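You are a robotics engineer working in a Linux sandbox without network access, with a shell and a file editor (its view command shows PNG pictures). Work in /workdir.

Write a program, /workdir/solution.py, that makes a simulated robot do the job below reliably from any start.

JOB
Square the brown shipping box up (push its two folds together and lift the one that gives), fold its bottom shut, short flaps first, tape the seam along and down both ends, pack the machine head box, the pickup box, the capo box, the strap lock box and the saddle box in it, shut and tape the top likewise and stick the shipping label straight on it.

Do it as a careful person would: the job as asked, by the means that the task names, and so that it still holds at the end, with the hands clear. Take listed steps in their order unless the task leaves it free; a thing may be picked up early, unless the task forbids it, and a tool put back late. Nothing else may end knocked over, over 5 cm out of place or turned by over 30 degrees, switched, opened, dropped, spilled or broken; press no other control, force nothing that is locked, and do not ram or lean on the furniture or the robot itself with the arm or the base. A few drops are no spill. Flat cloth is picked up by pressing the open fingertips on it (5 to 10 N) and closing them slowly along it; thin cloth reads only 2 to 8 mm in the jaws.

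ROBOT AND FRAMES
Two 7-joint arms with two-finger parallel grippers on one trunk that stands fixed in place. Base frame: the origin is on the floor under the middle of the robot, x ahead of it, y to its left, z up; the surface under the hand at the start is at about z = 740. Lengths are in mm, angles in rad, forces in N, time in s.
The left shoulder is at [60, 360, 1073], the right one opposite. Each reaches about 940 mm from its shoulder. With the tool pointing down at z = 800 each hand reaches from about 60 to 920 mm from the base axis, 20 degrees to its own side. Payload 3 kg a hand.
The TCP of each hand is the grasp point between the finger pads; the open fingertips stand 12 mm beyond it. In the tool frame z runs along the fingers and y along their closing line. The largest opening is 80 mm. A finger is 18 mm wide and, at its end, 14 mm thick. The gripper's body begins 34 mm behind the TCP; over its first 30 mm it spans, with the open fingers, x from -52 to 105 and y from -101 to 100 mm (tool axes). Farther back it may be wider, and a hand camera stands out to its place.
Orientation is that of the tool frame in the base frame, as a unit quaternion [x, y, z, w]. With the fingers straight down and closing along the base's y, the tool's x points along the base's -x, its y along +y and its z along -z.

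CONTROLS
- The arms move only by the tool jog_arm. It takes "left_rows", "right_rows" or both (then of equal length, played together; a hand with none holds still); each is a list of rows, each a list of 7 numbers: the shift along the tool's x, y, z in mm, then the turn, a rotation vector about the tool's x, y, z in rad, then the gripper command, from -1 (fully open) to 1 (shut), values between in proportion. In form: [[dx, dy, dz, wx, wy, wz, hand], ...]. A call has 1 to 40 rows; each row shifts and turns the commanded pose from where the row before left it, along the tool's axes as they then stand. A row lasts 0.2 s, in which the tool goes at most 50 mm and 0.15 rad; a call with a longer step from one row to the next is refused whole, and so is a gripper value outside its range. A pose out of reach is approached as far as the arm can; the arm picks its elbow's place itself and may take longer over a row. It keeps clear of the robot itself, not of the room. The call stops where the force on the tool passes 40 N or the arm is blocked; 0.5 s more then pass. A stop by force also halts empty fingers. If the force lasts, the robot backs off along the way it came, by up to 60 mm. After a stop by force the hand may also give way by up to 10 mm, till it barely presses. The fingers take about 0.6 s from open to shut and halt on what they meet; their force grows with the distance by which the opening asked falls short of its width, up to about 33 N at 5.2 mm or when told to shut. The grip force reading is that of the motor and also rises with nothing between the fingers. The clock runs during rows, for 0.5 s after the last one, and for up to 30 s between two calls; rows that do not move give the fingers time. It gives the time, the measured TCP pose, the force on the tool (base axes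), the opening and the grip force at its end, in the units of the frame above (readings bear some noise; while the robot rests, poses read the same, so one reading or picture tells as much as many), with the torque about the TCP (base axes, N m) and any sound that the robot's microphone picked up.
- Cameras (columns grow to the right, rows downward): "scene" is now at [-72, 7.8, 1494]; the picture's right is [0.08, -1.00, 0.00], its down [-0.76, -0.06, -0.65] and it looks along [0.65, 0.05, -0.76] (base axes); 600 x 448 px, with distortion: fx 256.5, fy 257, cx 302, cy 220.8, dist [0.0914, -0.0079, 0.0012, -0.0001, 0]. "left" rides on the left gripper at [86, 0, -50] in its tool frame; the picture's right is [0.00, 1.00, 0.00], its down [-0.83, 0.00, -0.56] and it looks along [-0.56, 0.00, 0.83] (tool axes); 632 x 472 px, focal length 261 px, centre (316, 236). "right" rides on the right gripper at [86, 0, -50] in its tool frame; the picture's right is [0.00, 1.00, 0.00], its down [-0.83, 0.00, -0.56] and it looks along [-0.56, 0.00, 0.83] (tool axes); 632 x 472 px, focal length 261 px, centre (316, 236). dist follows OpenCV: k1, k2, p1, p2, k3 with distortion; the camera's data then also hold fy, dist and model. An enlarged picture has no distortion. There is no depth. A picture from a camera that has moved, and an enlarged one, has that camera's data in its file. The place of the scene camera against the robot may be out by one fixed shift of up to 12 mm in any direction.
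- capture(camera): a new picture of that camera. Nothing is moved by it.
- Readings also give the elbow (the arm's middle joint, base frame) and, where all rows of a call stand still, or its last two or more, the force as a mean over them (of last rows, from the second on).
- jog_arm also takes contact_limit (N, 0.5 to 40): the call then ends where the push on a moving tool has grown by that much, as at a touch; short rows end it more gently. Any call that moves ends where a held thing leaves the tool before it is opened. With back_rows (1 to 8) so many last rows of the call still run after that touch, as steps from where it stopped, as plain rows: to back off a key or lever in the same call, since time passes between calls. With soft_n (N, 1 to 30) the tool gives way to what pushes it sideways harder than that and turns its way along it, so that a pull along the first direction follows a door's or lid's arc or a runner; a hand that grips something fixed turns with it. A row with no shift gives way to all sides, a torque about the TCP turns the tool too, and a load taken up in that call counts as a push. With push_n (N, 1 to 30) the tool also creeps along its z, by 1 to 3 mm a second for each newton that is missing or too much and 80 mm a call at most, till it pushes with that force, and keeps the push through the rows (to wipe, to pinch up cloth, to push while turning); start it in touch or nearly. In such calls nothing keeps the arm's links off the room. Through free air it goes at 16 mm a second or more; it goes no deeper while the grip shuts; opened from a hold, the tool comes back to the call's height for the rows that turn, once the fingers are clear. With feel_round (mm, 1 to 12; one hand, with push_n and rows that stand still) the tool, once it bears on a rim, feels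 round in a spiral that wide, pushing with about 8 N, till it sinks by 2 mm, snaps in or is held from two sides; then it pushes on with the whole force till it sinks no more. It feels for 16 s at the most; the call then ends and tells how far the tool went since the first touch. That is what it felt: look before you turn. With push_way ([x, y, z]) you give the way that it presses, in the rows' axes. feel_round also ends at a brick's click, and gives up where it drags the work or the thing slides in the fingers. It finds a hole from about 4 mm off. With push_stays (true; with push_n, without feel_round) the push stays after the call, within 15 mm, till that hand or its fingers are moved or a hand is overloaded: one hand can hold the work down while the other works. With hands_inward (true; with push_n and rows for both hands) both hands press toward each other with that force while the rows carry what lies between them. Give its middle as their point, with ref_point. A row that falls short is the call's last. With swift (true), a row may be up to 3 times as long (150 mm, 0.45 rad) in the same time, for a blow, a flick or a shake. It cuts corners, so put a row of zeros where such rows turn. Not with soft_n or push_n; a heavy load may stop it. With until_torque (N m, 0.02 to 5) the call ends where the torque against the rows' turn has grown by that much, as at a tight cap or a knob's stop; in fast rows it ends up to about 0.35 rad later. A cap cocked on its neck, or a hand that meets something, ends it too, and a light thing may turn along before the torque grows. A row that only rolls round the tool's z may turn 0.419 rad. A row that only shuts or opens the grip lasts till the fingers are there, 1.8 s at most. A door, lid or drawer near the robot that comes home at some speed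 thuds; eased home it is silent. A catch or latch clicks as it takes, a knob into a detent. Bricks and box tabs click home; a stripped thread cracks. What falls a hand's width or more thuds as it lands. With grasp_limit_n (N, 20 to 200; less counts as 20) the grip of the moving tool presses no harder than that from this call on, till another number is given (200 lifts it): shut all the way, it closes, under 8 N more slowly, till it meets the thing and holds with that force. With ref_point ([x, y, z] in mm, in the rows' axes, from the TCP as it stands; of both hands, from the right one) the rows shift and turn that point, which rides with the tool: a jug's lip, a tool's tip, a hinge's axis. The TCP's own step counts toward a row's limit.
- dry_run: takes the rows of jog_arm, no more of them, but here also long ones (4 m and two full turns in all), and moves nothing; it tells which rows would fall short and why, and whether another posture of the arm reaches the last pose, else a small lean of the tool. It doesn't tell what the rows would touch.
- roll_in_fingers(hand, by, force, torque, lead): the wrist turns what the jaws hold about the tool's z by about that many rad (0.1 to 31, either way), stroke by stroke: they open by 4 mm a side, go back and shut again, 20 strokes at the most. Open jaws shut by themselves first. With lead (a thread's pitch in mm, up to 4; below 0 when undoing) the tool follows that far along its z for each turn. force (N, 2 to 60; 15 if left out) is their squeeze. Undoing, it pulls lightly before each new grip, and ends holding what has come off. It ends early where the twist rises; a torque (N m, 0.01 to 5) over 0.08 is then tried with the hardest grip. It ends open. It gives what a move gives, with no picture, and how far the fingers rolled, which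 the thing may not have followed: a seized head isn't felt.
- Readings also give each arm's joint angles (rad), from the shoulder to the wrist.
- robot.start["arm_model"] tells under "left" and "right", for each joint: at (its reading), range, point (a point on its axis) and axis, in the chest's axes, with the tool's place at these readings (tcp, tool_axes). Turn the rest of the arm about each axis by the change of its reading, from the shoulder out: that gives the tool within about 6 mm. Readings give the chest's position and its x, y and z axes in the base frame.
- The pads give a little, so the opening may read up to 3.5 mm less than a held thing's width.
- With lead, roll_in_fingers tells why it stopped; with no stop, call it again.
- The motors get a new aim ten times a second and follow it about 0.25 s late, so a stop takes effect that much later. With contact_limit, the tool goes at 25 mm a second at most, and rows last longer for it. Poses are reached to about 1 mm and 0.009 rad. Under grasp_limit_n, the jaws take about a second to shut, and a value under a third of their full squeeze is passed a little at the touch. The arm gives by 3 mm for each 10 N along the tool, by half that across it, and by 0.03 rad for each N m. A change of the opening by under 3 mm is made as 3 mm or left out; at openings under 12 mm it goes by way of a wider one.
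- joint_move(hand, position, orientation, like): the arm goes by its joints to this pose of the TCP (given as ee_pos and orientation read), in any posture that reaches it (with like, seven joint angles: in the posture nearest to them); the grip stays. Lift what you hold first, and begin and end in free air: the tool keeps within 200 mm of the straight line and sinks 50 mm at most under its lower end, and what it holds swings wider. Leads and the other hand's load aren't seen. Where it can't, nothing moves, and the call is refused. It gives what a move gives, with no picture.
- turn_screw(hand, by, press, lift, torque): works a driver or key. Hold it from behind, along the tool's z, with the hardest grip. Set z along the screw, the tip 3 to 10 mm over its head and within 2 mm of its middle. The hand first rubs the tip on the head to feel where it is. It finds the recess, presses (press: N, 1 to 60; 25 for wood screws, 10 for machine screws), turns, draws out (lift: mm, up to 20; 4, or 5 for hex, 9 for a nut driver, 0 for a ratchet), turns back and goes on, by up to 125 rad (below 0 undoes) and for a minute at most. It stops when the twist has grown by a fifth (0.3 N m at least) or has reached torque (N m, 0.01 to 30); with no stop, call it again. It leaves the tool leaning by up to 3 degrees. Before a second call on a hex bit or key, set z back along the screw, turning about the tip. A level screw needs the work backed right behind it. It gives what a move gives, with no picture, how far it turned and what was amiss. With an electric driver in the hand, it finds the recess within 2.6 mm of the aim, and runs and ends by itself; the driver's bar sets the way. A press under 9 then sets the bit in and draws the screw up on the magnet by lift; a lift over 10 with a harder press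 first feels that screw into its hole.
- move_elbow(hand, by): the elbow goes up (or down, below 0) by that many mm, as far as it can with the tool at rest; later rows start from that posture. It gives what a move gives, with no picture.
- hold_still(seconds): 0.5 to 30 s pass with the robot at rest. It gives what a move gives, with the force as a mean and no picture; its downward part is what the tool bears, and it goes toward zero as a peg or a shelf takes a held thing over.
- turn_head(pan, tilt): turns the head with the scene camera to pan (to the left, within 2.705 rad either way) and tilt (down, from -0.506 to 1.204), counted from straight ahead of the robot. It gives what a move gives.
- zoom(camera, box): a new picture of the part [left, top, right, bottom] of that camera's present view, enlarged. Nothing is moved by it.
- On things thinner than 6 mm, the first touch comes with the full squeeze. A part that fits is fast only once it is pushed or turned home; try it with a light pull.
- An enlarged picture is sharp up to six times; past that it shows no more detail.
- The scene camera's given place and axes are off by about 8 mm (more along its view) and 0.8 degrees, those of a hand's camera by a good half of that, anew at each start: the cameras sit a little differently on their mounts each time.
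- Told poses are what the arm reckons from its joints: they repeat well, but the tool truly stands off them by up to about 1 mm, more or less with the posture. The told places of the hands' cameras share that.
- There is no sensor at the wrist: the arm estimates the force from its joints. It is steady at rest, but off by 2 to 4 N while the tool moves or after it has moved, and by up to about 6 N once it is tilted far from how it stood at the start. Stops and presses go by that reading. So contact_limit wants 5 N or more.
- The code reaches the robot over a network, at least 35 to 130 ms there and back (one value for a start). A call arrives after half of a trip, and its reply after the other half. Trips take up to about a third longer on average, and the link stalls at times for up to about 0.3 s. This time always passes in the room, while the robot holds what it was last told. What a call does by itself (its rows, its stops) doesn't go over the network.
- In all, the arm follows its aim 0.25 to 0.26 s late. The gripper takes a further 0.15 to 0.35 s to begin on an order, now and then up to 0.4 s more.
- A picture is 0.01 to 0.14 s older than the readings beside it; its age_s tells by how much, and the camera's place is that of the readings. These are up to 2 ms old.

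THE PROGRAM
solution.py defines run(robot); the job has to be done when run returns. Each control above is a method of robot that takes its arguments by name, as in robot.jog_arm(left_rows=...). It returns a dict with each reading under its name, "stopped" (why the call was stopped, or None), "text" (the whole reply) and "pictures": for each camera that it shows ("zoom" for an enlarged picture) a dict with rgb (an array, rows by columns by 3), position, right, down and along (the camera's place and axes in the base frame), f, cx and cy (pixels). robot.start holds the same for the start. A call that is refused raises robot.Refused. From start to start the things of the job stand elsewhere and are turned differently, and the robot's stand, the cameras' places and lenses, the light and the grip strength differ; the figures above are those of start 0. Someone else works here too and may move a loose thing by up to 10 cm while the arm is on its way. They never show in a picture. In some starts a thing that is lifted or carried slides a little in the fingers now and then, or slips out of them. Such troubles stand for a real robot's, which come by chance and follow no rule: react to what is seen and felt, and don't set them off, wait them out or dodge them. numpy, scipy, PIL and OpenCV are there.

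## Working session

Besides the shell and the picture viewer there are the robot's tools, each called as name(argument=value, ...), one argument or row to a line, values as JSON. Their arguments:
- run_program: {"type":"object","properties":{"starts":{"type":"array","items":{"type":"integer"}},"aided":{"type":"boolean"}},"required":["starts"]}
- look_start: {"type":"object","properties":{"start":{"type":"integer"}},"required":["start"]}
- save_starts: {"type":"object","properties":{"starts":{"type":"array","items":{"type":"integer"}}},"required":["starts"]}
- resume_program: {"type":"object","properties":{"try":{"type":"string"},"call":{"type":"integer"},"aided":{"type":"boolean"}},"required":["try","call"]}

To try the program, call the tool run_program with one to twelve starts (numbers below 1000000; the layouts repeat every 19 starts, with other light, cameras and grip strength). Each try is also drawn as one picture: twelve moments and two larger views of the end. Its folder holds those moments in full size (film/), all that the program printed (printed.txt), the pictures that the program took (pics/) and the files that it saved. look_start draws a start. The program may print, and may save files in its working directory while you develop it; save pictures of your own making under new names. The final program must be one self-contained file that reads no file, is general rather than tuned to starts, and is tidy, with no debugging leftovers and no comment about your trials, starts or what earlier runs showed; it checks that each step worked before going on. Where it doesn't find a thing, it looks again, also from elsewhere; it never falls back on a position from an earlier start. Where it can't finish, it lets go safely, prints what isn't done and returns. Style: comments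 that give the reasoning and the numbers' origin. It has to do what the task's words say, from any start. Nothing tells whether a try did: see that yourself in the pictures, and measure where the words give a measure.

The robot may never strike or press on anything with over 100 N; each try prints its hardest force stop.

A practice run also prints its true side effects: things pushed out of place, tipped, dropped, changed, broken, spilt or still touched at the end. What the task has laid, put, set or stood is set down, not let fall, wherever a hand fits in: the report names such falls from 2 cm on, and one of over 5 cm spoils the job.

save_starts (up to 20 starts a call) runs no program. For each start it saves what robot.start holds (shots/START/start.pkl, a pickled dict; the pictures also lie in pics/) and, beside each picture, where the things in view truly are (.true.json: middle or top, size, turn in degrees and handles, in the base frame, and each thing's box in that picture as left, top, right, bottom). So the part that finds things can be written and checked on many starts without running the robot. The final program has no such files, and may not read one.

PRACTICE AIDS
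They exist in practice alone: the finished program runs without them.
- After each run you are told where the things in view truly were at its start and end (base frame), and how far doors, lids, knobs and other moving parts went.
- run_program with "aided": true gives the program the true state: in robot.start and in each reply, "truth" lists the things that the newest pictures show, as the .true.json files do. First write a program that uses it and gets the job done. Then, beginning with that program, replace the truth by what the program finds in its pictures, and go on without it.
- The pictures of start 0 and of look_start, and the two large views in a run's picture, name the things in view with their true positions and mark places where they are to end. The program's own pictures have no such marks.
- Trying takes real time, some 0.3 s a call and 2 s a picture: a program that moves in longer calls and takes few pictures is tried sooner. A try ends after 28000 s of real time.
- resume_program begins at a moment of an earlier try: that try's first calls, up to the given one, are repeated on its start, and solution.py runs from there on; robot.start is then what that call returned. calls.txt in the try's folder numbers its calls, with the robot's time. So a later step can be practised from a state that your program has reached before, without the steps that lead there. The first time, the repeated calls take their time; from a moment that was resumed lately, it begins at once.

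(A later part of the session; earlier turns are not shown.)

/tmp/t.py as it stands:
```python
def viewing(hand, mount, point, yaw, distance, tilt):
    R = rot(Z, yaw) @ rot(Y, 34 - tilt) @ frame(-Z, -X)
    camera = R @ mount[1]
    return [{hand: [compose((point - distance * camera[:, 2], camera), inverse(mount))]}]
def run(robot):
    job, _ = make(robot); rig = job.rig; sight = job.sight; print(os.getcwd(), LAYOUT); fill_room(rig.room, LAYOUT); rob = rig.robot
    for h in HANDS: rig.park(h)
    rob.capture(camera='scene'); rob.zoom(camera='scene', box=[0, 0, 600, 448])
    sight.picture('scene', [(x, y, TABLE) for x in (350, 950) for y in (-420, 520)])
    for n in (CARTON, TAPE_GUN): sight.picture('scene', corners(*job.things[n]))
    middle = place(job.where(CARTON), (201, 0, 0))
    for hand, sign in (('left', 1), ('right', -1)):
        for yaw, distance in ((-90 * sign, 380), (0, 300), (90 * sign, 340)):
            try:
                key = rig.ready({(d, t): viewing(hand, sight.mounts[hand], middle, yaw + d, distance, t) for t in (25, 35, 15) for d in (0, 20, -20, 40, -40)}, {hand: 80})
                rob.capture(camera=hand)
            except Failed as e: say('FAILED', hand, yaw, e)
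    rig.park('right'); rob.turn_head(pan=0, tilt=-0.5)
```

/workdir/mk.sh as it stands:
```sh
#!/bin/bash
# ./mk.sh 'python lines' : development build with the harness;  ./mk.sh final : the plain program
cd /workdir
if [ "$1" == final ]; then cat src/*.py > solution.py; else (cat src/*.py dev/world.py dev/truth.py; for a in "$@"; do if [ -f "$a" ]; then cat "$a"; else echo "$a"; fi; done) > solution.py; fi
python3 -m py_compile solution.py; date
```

```bash
cd /workdir && cat dev/truth.py dev/world.py dev/fake.py dev/layouts.py
```

```text
# ---- development: aided harness
import copy, sys, re
FROM = None      # (run folder, step) to resume from
UNTIL = 99; SKIP = ()
SAVE = True
TRUTH = {}
def tline():
    out = []
    for n, t in TRUTH.items():
        if n == 'brown shipping box': out.append('BOX %s y%s t%s' % (t['centre'], t['yaw'], t['tilt']))
        elif n.startswith('brown shipping box ') and 'now' in t and 'back wall' not in n and abs(t['now']) > 1.5: out.append(''.join(w[0] for w in n.split()[3:]) + ':%g' % t['now'])
    return ' '.join(sorted(out))
REPLAY = None    # (run, call): feed that run's replies up to the call
def run_dir(run): return glob.glob('/workdir/runs/%03d_start%s' % (run if isinstance(run, tuple) else (run, '*')))[0]
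def packed(r):
    if isinstance(r, str): return r
    return dict(r, pictures={c: dict(p, rgb=cv2.imencode('.png', np.ascontiguousarray(p['rgb']))[1].tobytes()) for c, p in r.get('pictures', {}).items()})
def unpack(r):
    if isinstance(r, str): return r
    return dict(r, pictures={c: dict(p, rgb=cv2.imdecode(np.frombuffer(p['rgb'], np.uint8), 1)) for c, p in r.get('pictures', {}).items()})
def read_log(run):
    out = {}
    with open(run_dir(run) + '/log.pkl', 'rb') as f:
        while True:
            try: n, name, r = pickle.load(f)
            except EOFError: return out
            out[n] = (name, r)
class Spy:
    def __init__(s, robot, n=0): s.robot = robot; s.start = robot.start; s.Refused = robot.Refused; s.n = n; s.last = robot.start; s.log = open('log.pkl', 'wb'); s.old = {n: x for n, x in read_log(REPLAY[0]).items() if n <= REPLAY[1]} if REPLAY else {}
    def __getattr__(s, name):
        f = getattr(s.robot, name)
        def call(**kw):
            if s.n + 1 in s.old:
                was, r = s.old[s.n + 1]; assert was == name, ('replay differs', s.n + 1, was, name); r = unpack(r)
            else:
                try: r = f(**kw)
                except s.Refused as e: r = str(e)
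            s.n += 1; pickle.dump((s.n, name, packed(r)), s.log); s.log.flush()
            if isinstance(r, str): print('   REFUSED', name, r[:200]); raise s.Refused(r)
            for t in r.get('truth', []): TRUTH[t['name']] = t
            if 'left_joint angles' in r:
                s.last = r
                extra = [l for l in r['text'].split('\n') if not (l.split(':')[0] in r and l.startswith(('left', 'right', 'clock', 'chest', 'head', 'stops so far', 'hardest press')))]
                if extra: print('   NOTE #%d' % s.n, name, [e[:200] for e in extra])
                if name == 'joint_move':
                    d = np.abs(np.array(r[kw['hand'] + '_joint angles']) - kw['like']).max()
                    if d > 0.1: print('   posture off by %.2f' % d)
            return r
        return call
def plain(x):
    if isinstance(x, Solid): return {'__solid': dict(x.__dict__)}
    if isinstance(x, dict): return {k: plain(v) for k, v in x.items()}
    if isinstance(x, (list, tuple)): return type(x)(plain(v) for v in x)
    return x
def rich(x):
    if isinstance(x, dict) and '__solid' in x: d = x['__solid']; return Solid(d['pose'][0], d['half'], d['colour'], d['pose'][1], d['round'])
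    if isinstance(x, dict): return {k: rich(v) for k, v in x.items()}
    if isinstance(x, (list, tuple)): return type(x)(rich(v) for v in x)
    return x
def true_carton(pose, shear, lying):
    """(pose, shear) of the carton by the truth, in the frame nearest to the expected one"""
    t = TRUTH.get('brown shipping box'); w = TRUTH.get('brown shipping box left wall', {}).get('now'); b = TRUTH.get('brown shipping box back wall', {}).get('now')
    if w is None and b is not None: w = 180 - b
    if t is None: return None
    if lying: return compose(spot([*t['centre'][:2], TABLE], t['yaw']), spot((-115, 0, 0))), w or shear
    h = heading(pose[1][:, 0]); yaw = h + wrap(t['yaw'] - h, 180); R = rot(Z, yaw)
    s = shear if w is None else min((w, 180 - w), key=lambda a: abs(a - shear) + (0 if a == w else 0.01))
    if w is not None and abs(w - 90) < 15: s = w if (t['centre'][2] > 830) else 180 - w
    c = np.array([*t['centre'][:2], TABLE]); d = R @ (HALF_SHORT * rot(Z, s) @ X + BOARD / 2 * Y)
    return (min((c + d, c - d), key=lambda p: np.linalg.norm(p - pose[0])), R), s
COUNT = [0]
def record(sight, kind, name, pics, **more):
    g = sight.rig; COUNT[0] += 1
    if not SAVE: return
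    pics = {c: dict(p, rgb=cv2.imencode('.png', np.ascontiguousarray(p['rgb']))[1].tobytes()) for c, p in pics.items() if p is not None}
    pickle.dump(plain(dict(kind=kind, name=name, pics=pics, things=dict(sight.things), truth=dict(TRUTH), reply={k: v for k, v in g.reply.items() if k not in ('pictures', 'truth', 'arm_model')}, call=g.robot.n, load={h: g.planner.arms[h].load for h in HANDS}, **more)), open('look_%04d.pkl' % g.robot.n, 'wb'))
def aided_look(s, name, shape=None, value=None, **kw):
    pose, solids = s.things[name]; solids = shape(value) if shape else solids; TRUTH.clear()
    pics = {c: s.picture(c, corners(pose, solids)) for c in ('scene', 'left', 'right')}
    if name == CARTON:
        lying = corners(pose, solids)[:, 2].max() < TABLE + 100 and s.job.shear < 60
        got = true_carton(pose, value or s.job.shear, lying); new = got and got[0]
        if got and shape: value = got[1]; solids = shape(value)
    else: new = true_pose(name, TRUTH)
    record(s, 'look', name, pics, true=new, solids=solids, value=value)
    if new is None: print('   look', name, 'NOT IN TRUTH'); return value
    if name in GOODS: new = min((new, compose(new, spot((0, 0, 0), 180))), key=lambda p: apart(p, pose)[1])
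    print('   look #%d %s moved %s %.1f' % (s.rig.robot.n, name, local(pose, new[0])[:2], wrap(heading(new[1][:, 0]) - heading(pose[1][:, 0]))), tline() if name == CARTON else '')
    s.things[name] = (new, solids); return value
def aided_held(s, name, hand, solids, grip):
    TRUTH.clear(); pose = compose(s.rig.pose(hand), inverse(grip))
    pics = {c: s.picture(c, corners(pose, solids)) for c in ('scene', 'left', 'right')}
    record(s, 'held', name, pics, hand=hand, grip=grip, solids=solids)
    t = TRUTH.get('red tape gun' if name == TAPE_GUN else name)
    if t: print('   held', name, 'centre off', local(pose, t['centre']) - ([-141.5, 50.5, 0] if name == TAPE_GUN else solids[0].pose[0]), [local(pose, h) for h in t.get('handles', [])])
    return grip
def aided_survey(s):
    fill_room(s.rig.room, LAYOUT)
    for h in HANDS: s.rig.park(h)
    record(s, 'survey', None, {'scene': s.rig.robot.capture(camera='scene')['pictures']['scene']})
def aid():
    Sight.look, Sight.held, Sight.survey = aided_look, aided_held, aided_survey
def which_layout(start):
    m = re.search(r'start(\d+)', os.getcwd())
    if m: return int(m.group(1)) % 19
    return min(range(19), key=lambda n: np.linalg.norm(np.array(pickle.load(open('/workdir/shots/%d/start.pkl' % n, 'rb'))['right_ee_pos']) - start['right_ee_pos']))
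_move = Rig.move; TRACE = [True]; PEEK = [False]
def peek(g, tag=''):
    TRUTH.clear(); g.robot.capture(camera='scene'); print('      peek #%d' % g.robot.n, tag, tline())
def traced(g, paths, *a, **k):
    try: return _move(g, paths, *a, **k)
    finally:
        if TRACE[0]:
            fr = sys._getframe(1); tag = fr.f_code.co_name
            while fr.f_code.co_name in ('grip', 'take', 'press', 'go', 'feel', 'ready', '<genexpr>'): fr = fr.f_back
            r = g.reply; src = SOURCE[fr.f_lineno - 1].strip().replace('rig.', '')[:34]
            print('  %4.0f #%d %-34s' % (r['clock'], g.robot.n, src), ' | '.join('%s F%s d%s w%.1f' % (h[0], g.force(h), g.pose(h)[0] - g.aim[h][0], g.opening(h)) for h in HANDS if h in paths or np.linalg.norm(g.force(h)) > 5))
            if PEEK[0] and tag not in ('press', 'grip'): peek(g)
Rig.move = traced
_select = Rig.select
def told(g, plans, *a, **k):
    r = _select(g, plans, *a, **k)
    if sys._getframe(1).f_code.co_name == 'ready': print('   plan', r[1], '%.1f' % r[0])
    return r
Rig.select = told
SOURCE = open('solution.py').read().split('\n') if os.path.exists('solution.py') else []
def state(job):
    g = job.rig
    return plain(dict(n=g.robot.n, things=dict(job.things), wall=g.room.wall, front=g.room.front, aim=g.aim, jaws=g.jaws, load={h: g.planner.arms[h].load for h in HANDS}, layout=LAYOUT,
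                      job={k: v for k, v in job.__dict__.items() if k not in ('rig', 'sight', 'things')}, sight={k: v for k, v in job.sight.__dict__.items() if k not in ('rig', 'things', 'job')},
                      start={k: v for k, v in g.robot.start.items() if k != 'truth'}, reply={k: v for k, v in g.reply.items() if k not in ('pictures', 'truth')}))
def say(*a): sys.__stdout__.write(' '.join(map(str, a)) + '\n'); print(*a)
def make(robot):
    global LAYOUT
    sys.stdout = open('trace.txt', 'w', buffering=1)
    spy = Spy(robot); first = 0
    if FROM:
        st = rich(pickle.load(open(run_dir(FROM[0]) + '/step_%02d.pkl' % FROM[1], 'rb'))); first = FROM[1]; LAYOUT = st['layout']
        spy.start = st['start']; spy.n = st['n']
    else: LAYOUT = which_layout(robot.start)
    job = Job(spy); job.sight.job = job; g = job.rig
    if FROM:
        job.things.update(st['things']); g.room.wall, g.room.front, g.aim, g.jaws, g.reply = st['wall'], st['front'], st['aim'], st['jaws'], st['reply']
        for h in HANDS: g.planner.arms[h].load = st['load'][h]; g.planner.arms[h].opening = g.opening(h)
        job.__dict__.update(st['job']); job.sight.__dict__.update(st['sight'])
        print('resumed at clock', robot.start.get('clock'), 'saved', g.reply['clock'])
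    return job, first
def before(job, i): pass
def run(robot):
    job, first = make(robot); t0 = time.time()
    for i, (what, step, *arguments) in enumerate(job.steps()):
        if i < first or i in SKIP: continue
        pickle.dump(state(job), open('step_%02d.pkl' % i, 'wb'))
        if i > UNTIL: break
        print('== step %d at call %d, clock %.0f, real %.0f: %s' % (i, job.rig.robot.n, job.rig.reply['clock'], time.time() - t0, what)); before(job, i)
        try: step(*arguments)
        except (Failed, robot.Refused) as e: say('FAILED step', i, e); break
    peek(job.rig, 'end')
# ---- development: rough truth of each layout
import json, glob, pickle, os, time
np.set_printoptions(precision=1, suppress=True, linewidth=170)
WALLS = {2: 620., 16: 590., 1: 560., 5: 555.}
GUNS = {1: (455, -235, -2), 16: (692, -232, -15.6)}
LEAF = {0: (870, 100, -90), 1: (773, 213, -107), 2: (870, 210, -90), 3: (890, 140, -90), 4: (870, 140, -90), 5: (890, 230, -90), 6: (873, 130, -90), 7: (870, 110, -90), 8: (790, 100, -90), 9: (770, 170, -85), 10: (870, 160, -90), 11: (780, 90, -97), 12: (782, 99, -75), 13: (930, 340, -90), 14: (885, 120, -90), 15: (860, 155, -90), 16: (1030, 200, -80), 17: (820, 190, -90), 18: (990, 130, -90)}
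def layout_things(n):
    out = {}
    for f in sorted(glob.glob('/workdir/shots/%d/pics/*.true.json' % n)):
        for t in json.load(open(f))['things']: out.setdefault(t['name'], t)
    return out
def true_pose(name, T):
    if name in GOODS and name in T: return spot([*T[name]['centre'][:2], TABLE], T[name]['yaw'])
    if name == TAPE_GUN and 'red tape gun' in T: t = T['red tape gun']; return compose(spot(t['centre'], t['yaw']), spot((141.5, -50.5, 0)))
    if name == SHIPPING_LABEL and 'shipping label' in T: t = T['shipping label']; return spot(t['centre'], t['yaw'] + 90)
def fill_room(room, n):
    T = layout_things(n); room.wall = (np.array([0, WALLS.get(n, 545.), 0]), -Y)
    if n in GUNS: T['red tape gun'] = {'centre': [*GUNS[n][:2], 769.], 'yaw': GUNS[n][2]}
    for name in GOODS: room.things[name] = (true_pose(name, T), goods_solids(name))
    room.things[TAPE_GUN] = (true_pose(TAPE_GUN, T), GUN); room.things[SHIPPING_LABEL] = (true_pose(SHIPPING_LABEL, T), LABEL)
    t = T['brown shipping box']; room.things[CARTON] = (compose(spot([*t['centre'][:2], TABLE], t['yaw']), spot((-115, 0, 0))), lying_carton(2.))
    room.things[LEAFLET] = (spot([*LEAF[n][:2], TABLE], LEAF[n][2]), LEAFLET_BOARD)
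    room.front = (np.array([place(room.things[CARTON][0], [201, 0, 0])[0] - 150, 0, 0]), X)
def why(rig, phases, touch=(), stay=(), jaws=None, log=print, shared=None):
    P = rig.planner; paths = chain(phases); now = {h: q if h in stay or h in paths else PARKED[h] for h, q in rig.joints().items()}
    for h in HANDS: P.arms[h].opening = (jaws or {}).get(h, rig.opening(h))
    ends = np.cumsum([len(next(iter(p.values()))) for p in phases]); ph = lambda leg: int(np.searchsorted(ends, leg))
    dense, legs = densify({h: [p[0]] + list(p) for h, p in paths.items()}, 30, 0.12); best = {}
    for h in paths:
        arm = P.arms[h]; Q = now[h][None] if h in stay else arm.postures(dense[h][0], now[h], P.rng)
        if not len(Q): log('     %s first pose unreachable %s' % (h, dense[h][0][0])); continue
        T, res = arm.follow(Q, dense[h]); cl = np.array([P.clearance(h, t, touch).min() for t in T])
        i = int(np.argmax(np.minimum(res, cl / ARM_GAP - 1))); t = T[i]; c, r, link = arm.balls(t); k = int(np.argmin(P.clearance(h, t, touch)))
        bonus = 15. * (link >= 7); parts = {}
        def note(n, gp, ok): gp = np.where(ok, gp + bonus, 999); parts[n] = (gp.min(), link[gp.argmin()])
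        note('bench', c[k, :, 2] - TABLE - r, (link >= 2) & (link < 8)); note('wall', (c[k] - rig.room.wall[0]) @ rig.room.wall[1] - r, link >= 2)
        for n, (pose, solids) in rig.room.things.items(): note(n, np.min([s.gaps(local(pose, c[k])) for s in solids], axis=0) - r, (link >= 2) & ((link < 5) | (n not in touch)))
        n = min(parts, key=parts.get); m = np.minimum(t - arm.low, arm.high - t); j = np.unravel_index(m.argmin(), m.shape)
        log('     %s res %.1f (j%d %.2f ph%d) clear %.0f ph%d [%s %.0f link%d] q0 %s' % (h[0], res[i], j[1] + 1, m.min(), ph(legs[j[0]]), cl[i], ph(legs[k]), n, *parts[n], np.round(t[0], 1)))
        joins = next(k for k, p in enumerate(phases) if h in p); t = t.copy(); t[[ph(l) < joins for l in legs]] = now[h]; best[h] = t
    m = ball_gap(*[x for h in HANDS for x in P.shape(h, best.get(h, np.tile(now[h], (len(legs), 1))), True)]); m[[ph(l) >= (shared or 99) for l in legs]] = 999; k = int(m.argmin())
    B = [P.arms[h].balls(best.get(h, np.tile(now[h], (len(legs), 1)))[k:k + 1]) for h in HANDS]; D = np.linalg.norm(B[0][0][0][:, None] - B[1][0][0], axis=2) - B[0][1][:, None] - B[1][1]; a, b = np.unravel_index(D.argmin(), D.shape)
    log('     mutual %.0f ph%d links %d %d at %s' % (m.min(), ph(legs[k]), B[0][2][a], B[1][2][b], B[0][0][0][a].round()))
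    if os.environ.get('DRAW'): draw(rig, {h: best.get(h, np.tile(now[h], (len(legs), 1)))[k] for h in HANDS})
def draw(rig, q, out='/tmp/m.png'):
    S = 0.5; tiles = []
    for a, b, o in ((-Y, -X, (640, 1000)), (X, -Z, (150, 1600))):
        im = np.full((560, 620, 3), 255, np.uint8); px = lambda p: (int((p @ a + o[0]) * S), int((p @ b + o[1]) * S))
        for name, (pose, solids) in rig.room.things.items():
            for s in solids:
                pts = place(compose(pose, s.pose), np.array([[i, j, k] for i in (-1, 1) for j in (-1, 1) for k in (-1, 1)]) * s.half); cv2.polylines(im, [cv2.convexHull(np.array([px(p) for p in pts]))], True, (120, 120, 120))
        for h, col in (('left', (200, 0, 0)), ('right', (0, 0, 200))):
            c, r, link = rig.planner.arms[h].balls(q[h][None])
            for p, rr in zip(c[0], r): cv2.circle(im, px(p), int(rr * S), col)
        tiles.append(im)
    cv2.imwrite(out, np.hstack(tiles))
"""offline kinematic check: python3 dev/fake.py layouts [first_step last_step] [-v]"""
import sys, glob, os
os.environ['OMP_NUM_THREADS'] = os.environ['OPENBLAS_NUM_THREADS'] = '1'
for f in sorted(glob.glob('/workdir/src/*.py')) + ['/workdir/dev/world.py']: exec(compile(open(f).read(), f, 'exec'))
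class Fake:
    class Refused(Exception): pass
    def __init__(s, n):
        s.start = pickle.load(open('/workdir/shots/%d/start.pkl' % n, 'rb')); s.n = n; s.clock = 0
        s.arms = {h: Arm(s.start['arm_model'][h], np.array(s.start['chest position'])) for h in HANDS}
        s.q = {h: np.array(s.start[h + '_joint angles']) for h in HANDS}; s.w = {h: 80. for h in HANDS}; s.inhand = {h: 0 for h in HANDS}
        s.aim = {h: s.arms[h].pose(s.q[h]) for h in HANDS}; s.start = dict(s.start, **s.reply())
    def reply(s):
        r = {'stopped': None, 'clock': s.clock, 'text': ''}
        for h in HANDS:
            p, R = s.arms[h].pose(s.q[h]); r.update({h + '_ee_pos': p, h + '_orientation': Rotation.from_matrix(R).as_quat(), h + '_contact_force': np.zeros(3), h + '_grip_width': s.w[h], h + '_joint angles': s.q[h]})
        return r
    def jog_arm(s, **kw):
        t = 0
        for h in HANDS:
            poses = []
            for row in kw.get(h + '_rows', []):
                s.aim[h] = compose(s.aim[h], (np.array(row[:3]), Rotation.from_rotvec(row[3:6]).as_matrix())); poses.append(s.aim[h]); s.w[h] = max((1 - row[6]) * 40, s.inhand[h])
                if s.w[h] > s.inhand[h]: s.inhand[h] = 0
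            if poses: s.q[h] = s.arms[h].follow(s.q[h][None], poses)[0][0, -1]; t = max(t, sum(max(0.2, np.linalg.norm(r[:3]) / 25 * ('contact_limit' in kw)) for r in kw[h + '_rows']))
        s.clock += t + 0.6; return s.reply()
    def joint_move(s, hand, position, orientation, like):
        s.clock += 1 + 1.5 * np.abs(s.q[hand] - like).max(); s.aim[hand] = (np.array(position), Rotation.from_quat(orientation).as_matrix())
        s.q[hand] = s.arms[hand].follow(np.array(like)[None], [s.aim[hand]])[0][0, -1]; return s.reply()
    def hold_still(s, seconds): s.clock += seconds; return s.reply()
def _take(g, widths, squeeze=200):
    g.robot.inhand.update(widths); g.grip({h: 0 for h in widths}); return True
def _press(g, hand, way, force, most):
    gone = most - 10; g.move({hand: [shifted(g.aim[hand], gone * way)]}); g.robot.clock += 5; return gone
Rig.take, Rig.press = _take, _press
def _look(s, name, shape=None, value=None, **kw):
    if shape: s.things[name] = (s.things[name][0], shape(value))
    return value
Sight.survey = lambda s: (fill_room(s.rig.room, s.rig.robot.n), [s.rig.park(h) for h in HANDS]); Sight.look = _look; Sight.held = lambda s, name, hand, solids, grip: grip
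LOG = []; _choose = Planner.choose; _select = Rig.select; VERB = '-v' in sys.argv
def choose(P, *a, **k): r = _choose(P, *a, **k); P.spares.append(r[0]); return r
def select(g, plans, jaws, touch=(), stay=(), **kw):
    g.planner.spares = []; sp, key, tracks = _select(g, plans, jaws, touch=touch, stay=stay, **kw)
    if QUIET: return sp, key, tracks
    if tracks is None: LOG.append('NONE')
    elif sp < 0.2 or len(g.planner.spares) > 1: LOG.append('%.1f%s' % (sp, ('#%d' % list(plans).index(key)) * (len(plans) > 1)))
    if sp < 0 and VERB:
        for k in ([key] if tracks is not None else list(plans)[:4]): LOG.append('\n   %s' % (k,)); why(g, plans[k], touch, stay, jaws, lambda x: LOG.append('\n' + x))
        LOG.append('\n')
    return sp, key, tracks
QUIET = []; _wp = Job.work_place; _ra = Job.reserve_at
def reserve_at(j, pose, rim): r = _ra(j, pose, rim); QUIET.append(r); return r
def work_place(j, rim):
    QUIET.append(-9)
    try: p = _wp(j, rim); LOG.append('W(%d,%d,%d)n%d:%.1f' % (*p[0][:2], heading(p[1][:, 0]), len(QUIET) - 1, max(QUIET))); return p
    finally: QUIET.clear()
Job.work_place, Job.reserve_at = work_place, reserve_at
Planner.choose, Rig.select, Planner.spares = choose, select, []
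if __name__ == '__main__':
    args = [a for a in sys.argv[1:] if a[0] != '-']
    for a in sys.argv[1:]:
        if a.startswith('-x'): exec(a[2:])
    for n in (range(19) if args[0] == 'all' else eval('[%s]' % args[0])):
        t0 = time.time(); robot = Fake(n); job = Job(robot); out = []
        for i, (what, method, *a) in enumerate(job.steps()):
            if len(args) > 1 and i > int(args[1]): break
            LOG.clear()
            try: method(*a)
            except Failed as e: out.append('[%d %s FAILED %s]' % (i, ' '.join(LOG), e)); break
            if LOG: out.append('[%d %s]' % (i, ' '.join(LOG)))
        print('L%d' % n, ' '.join(out), 'clock %.0f cpu %.0f' % (robot.clock, time.time() - t0), flush=True)
import json, glob, numpy as np, cv2
def things(n):
    out = {}
    for f in sorted(glob.glob('/workdir/shots/%d/pics/*.true.json' % n)):
        for t in json.load(open(f))['things']: out.setdefault(t['name'], t)
    return out
if __name__ == '__main__':
    S = 0.26; W, H = int(1200 * S), int(900 * S); tiles = []
    for n in range(19):
        T = things(n); im = np.full((H, W, 3), 255, np.uint8)
        px = lambda p: (int((620 - p[1]) * S), int((1080 - p[0]) * S))
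        for x in range(200, 1100, 200): cv2.line(im, px((x, 620)), px((x, -580)), (225, 225, 225))
        for y in range(-400, 601, 200): cv2.line(im, px((0, y)), px((1100, y)), (225, 225, 225) if y else (170, 170, 170))
        for name, t in T.items():
            if 'size' not in t or 'yaw' not in t or 'inside' in name: continue
            c = np.array(t['centre'][:2], float); s = np.array(t['size'][:2]) / 2; a = np.radians(t['yaw']); R = np.array([[np.cos(a), -np.sin(a)], [np.sin(a), np.cos(a)]])
            if name == 'brown shipping box': c = c + R @ [86, 0]; s = np.array([201, 137])
            col = (0, 90, 160) if name == 'brown shipping box' else (0, 0, 255) if 'gun' in name else (0, 150, 0) if name.endswith(' box') else (255, 0, 0) if 'label' in name else (90, 90, 90)
            cv2.polylines(im, [np.array([px(c + R @ (s * k)) for k in ((1, 1), (1, -1), (-1, -1), (-1, 1))])], True, col)
            if 'gun' in name: cv2.circle(im, px(c + R @ [36, 8.5]), int(54 * S), col)
        cv2.putText(im, str(n), (3, 14), 0, 0.5, (0, 0, 0)); cv2.rectangle(im, (0, 0), (W - 1, H - 1), (0, 0, 0)); tiles.append(im)
    tiles.append(tiles[0] * 0 + 255)
    cv2.imwrite('/tmp/m.png', np.vstack([np.hstack(tiles[i:i + 5]) for i in range(0, 20, 5)]))
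```

```bash
cd /workdir && cp /tmp/t.py dev/survey_rec.py && sed -i 's/; rob.turn_head(pan=0, tilt=-0.5)//' dev/survey_rec.py && ./mk.sh 'aid()' 'SAVE=False' dev/survey_rec.py && ls runs | tail -5 && du -sh runs && df -h /workdir | tail -1
```

```text
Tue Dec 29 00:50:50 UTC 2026
073_start6
074_start6
075_start6
076_start19
076_start20
776M	runs
/dev/vda        252G  2.3G   79G   3% /
```

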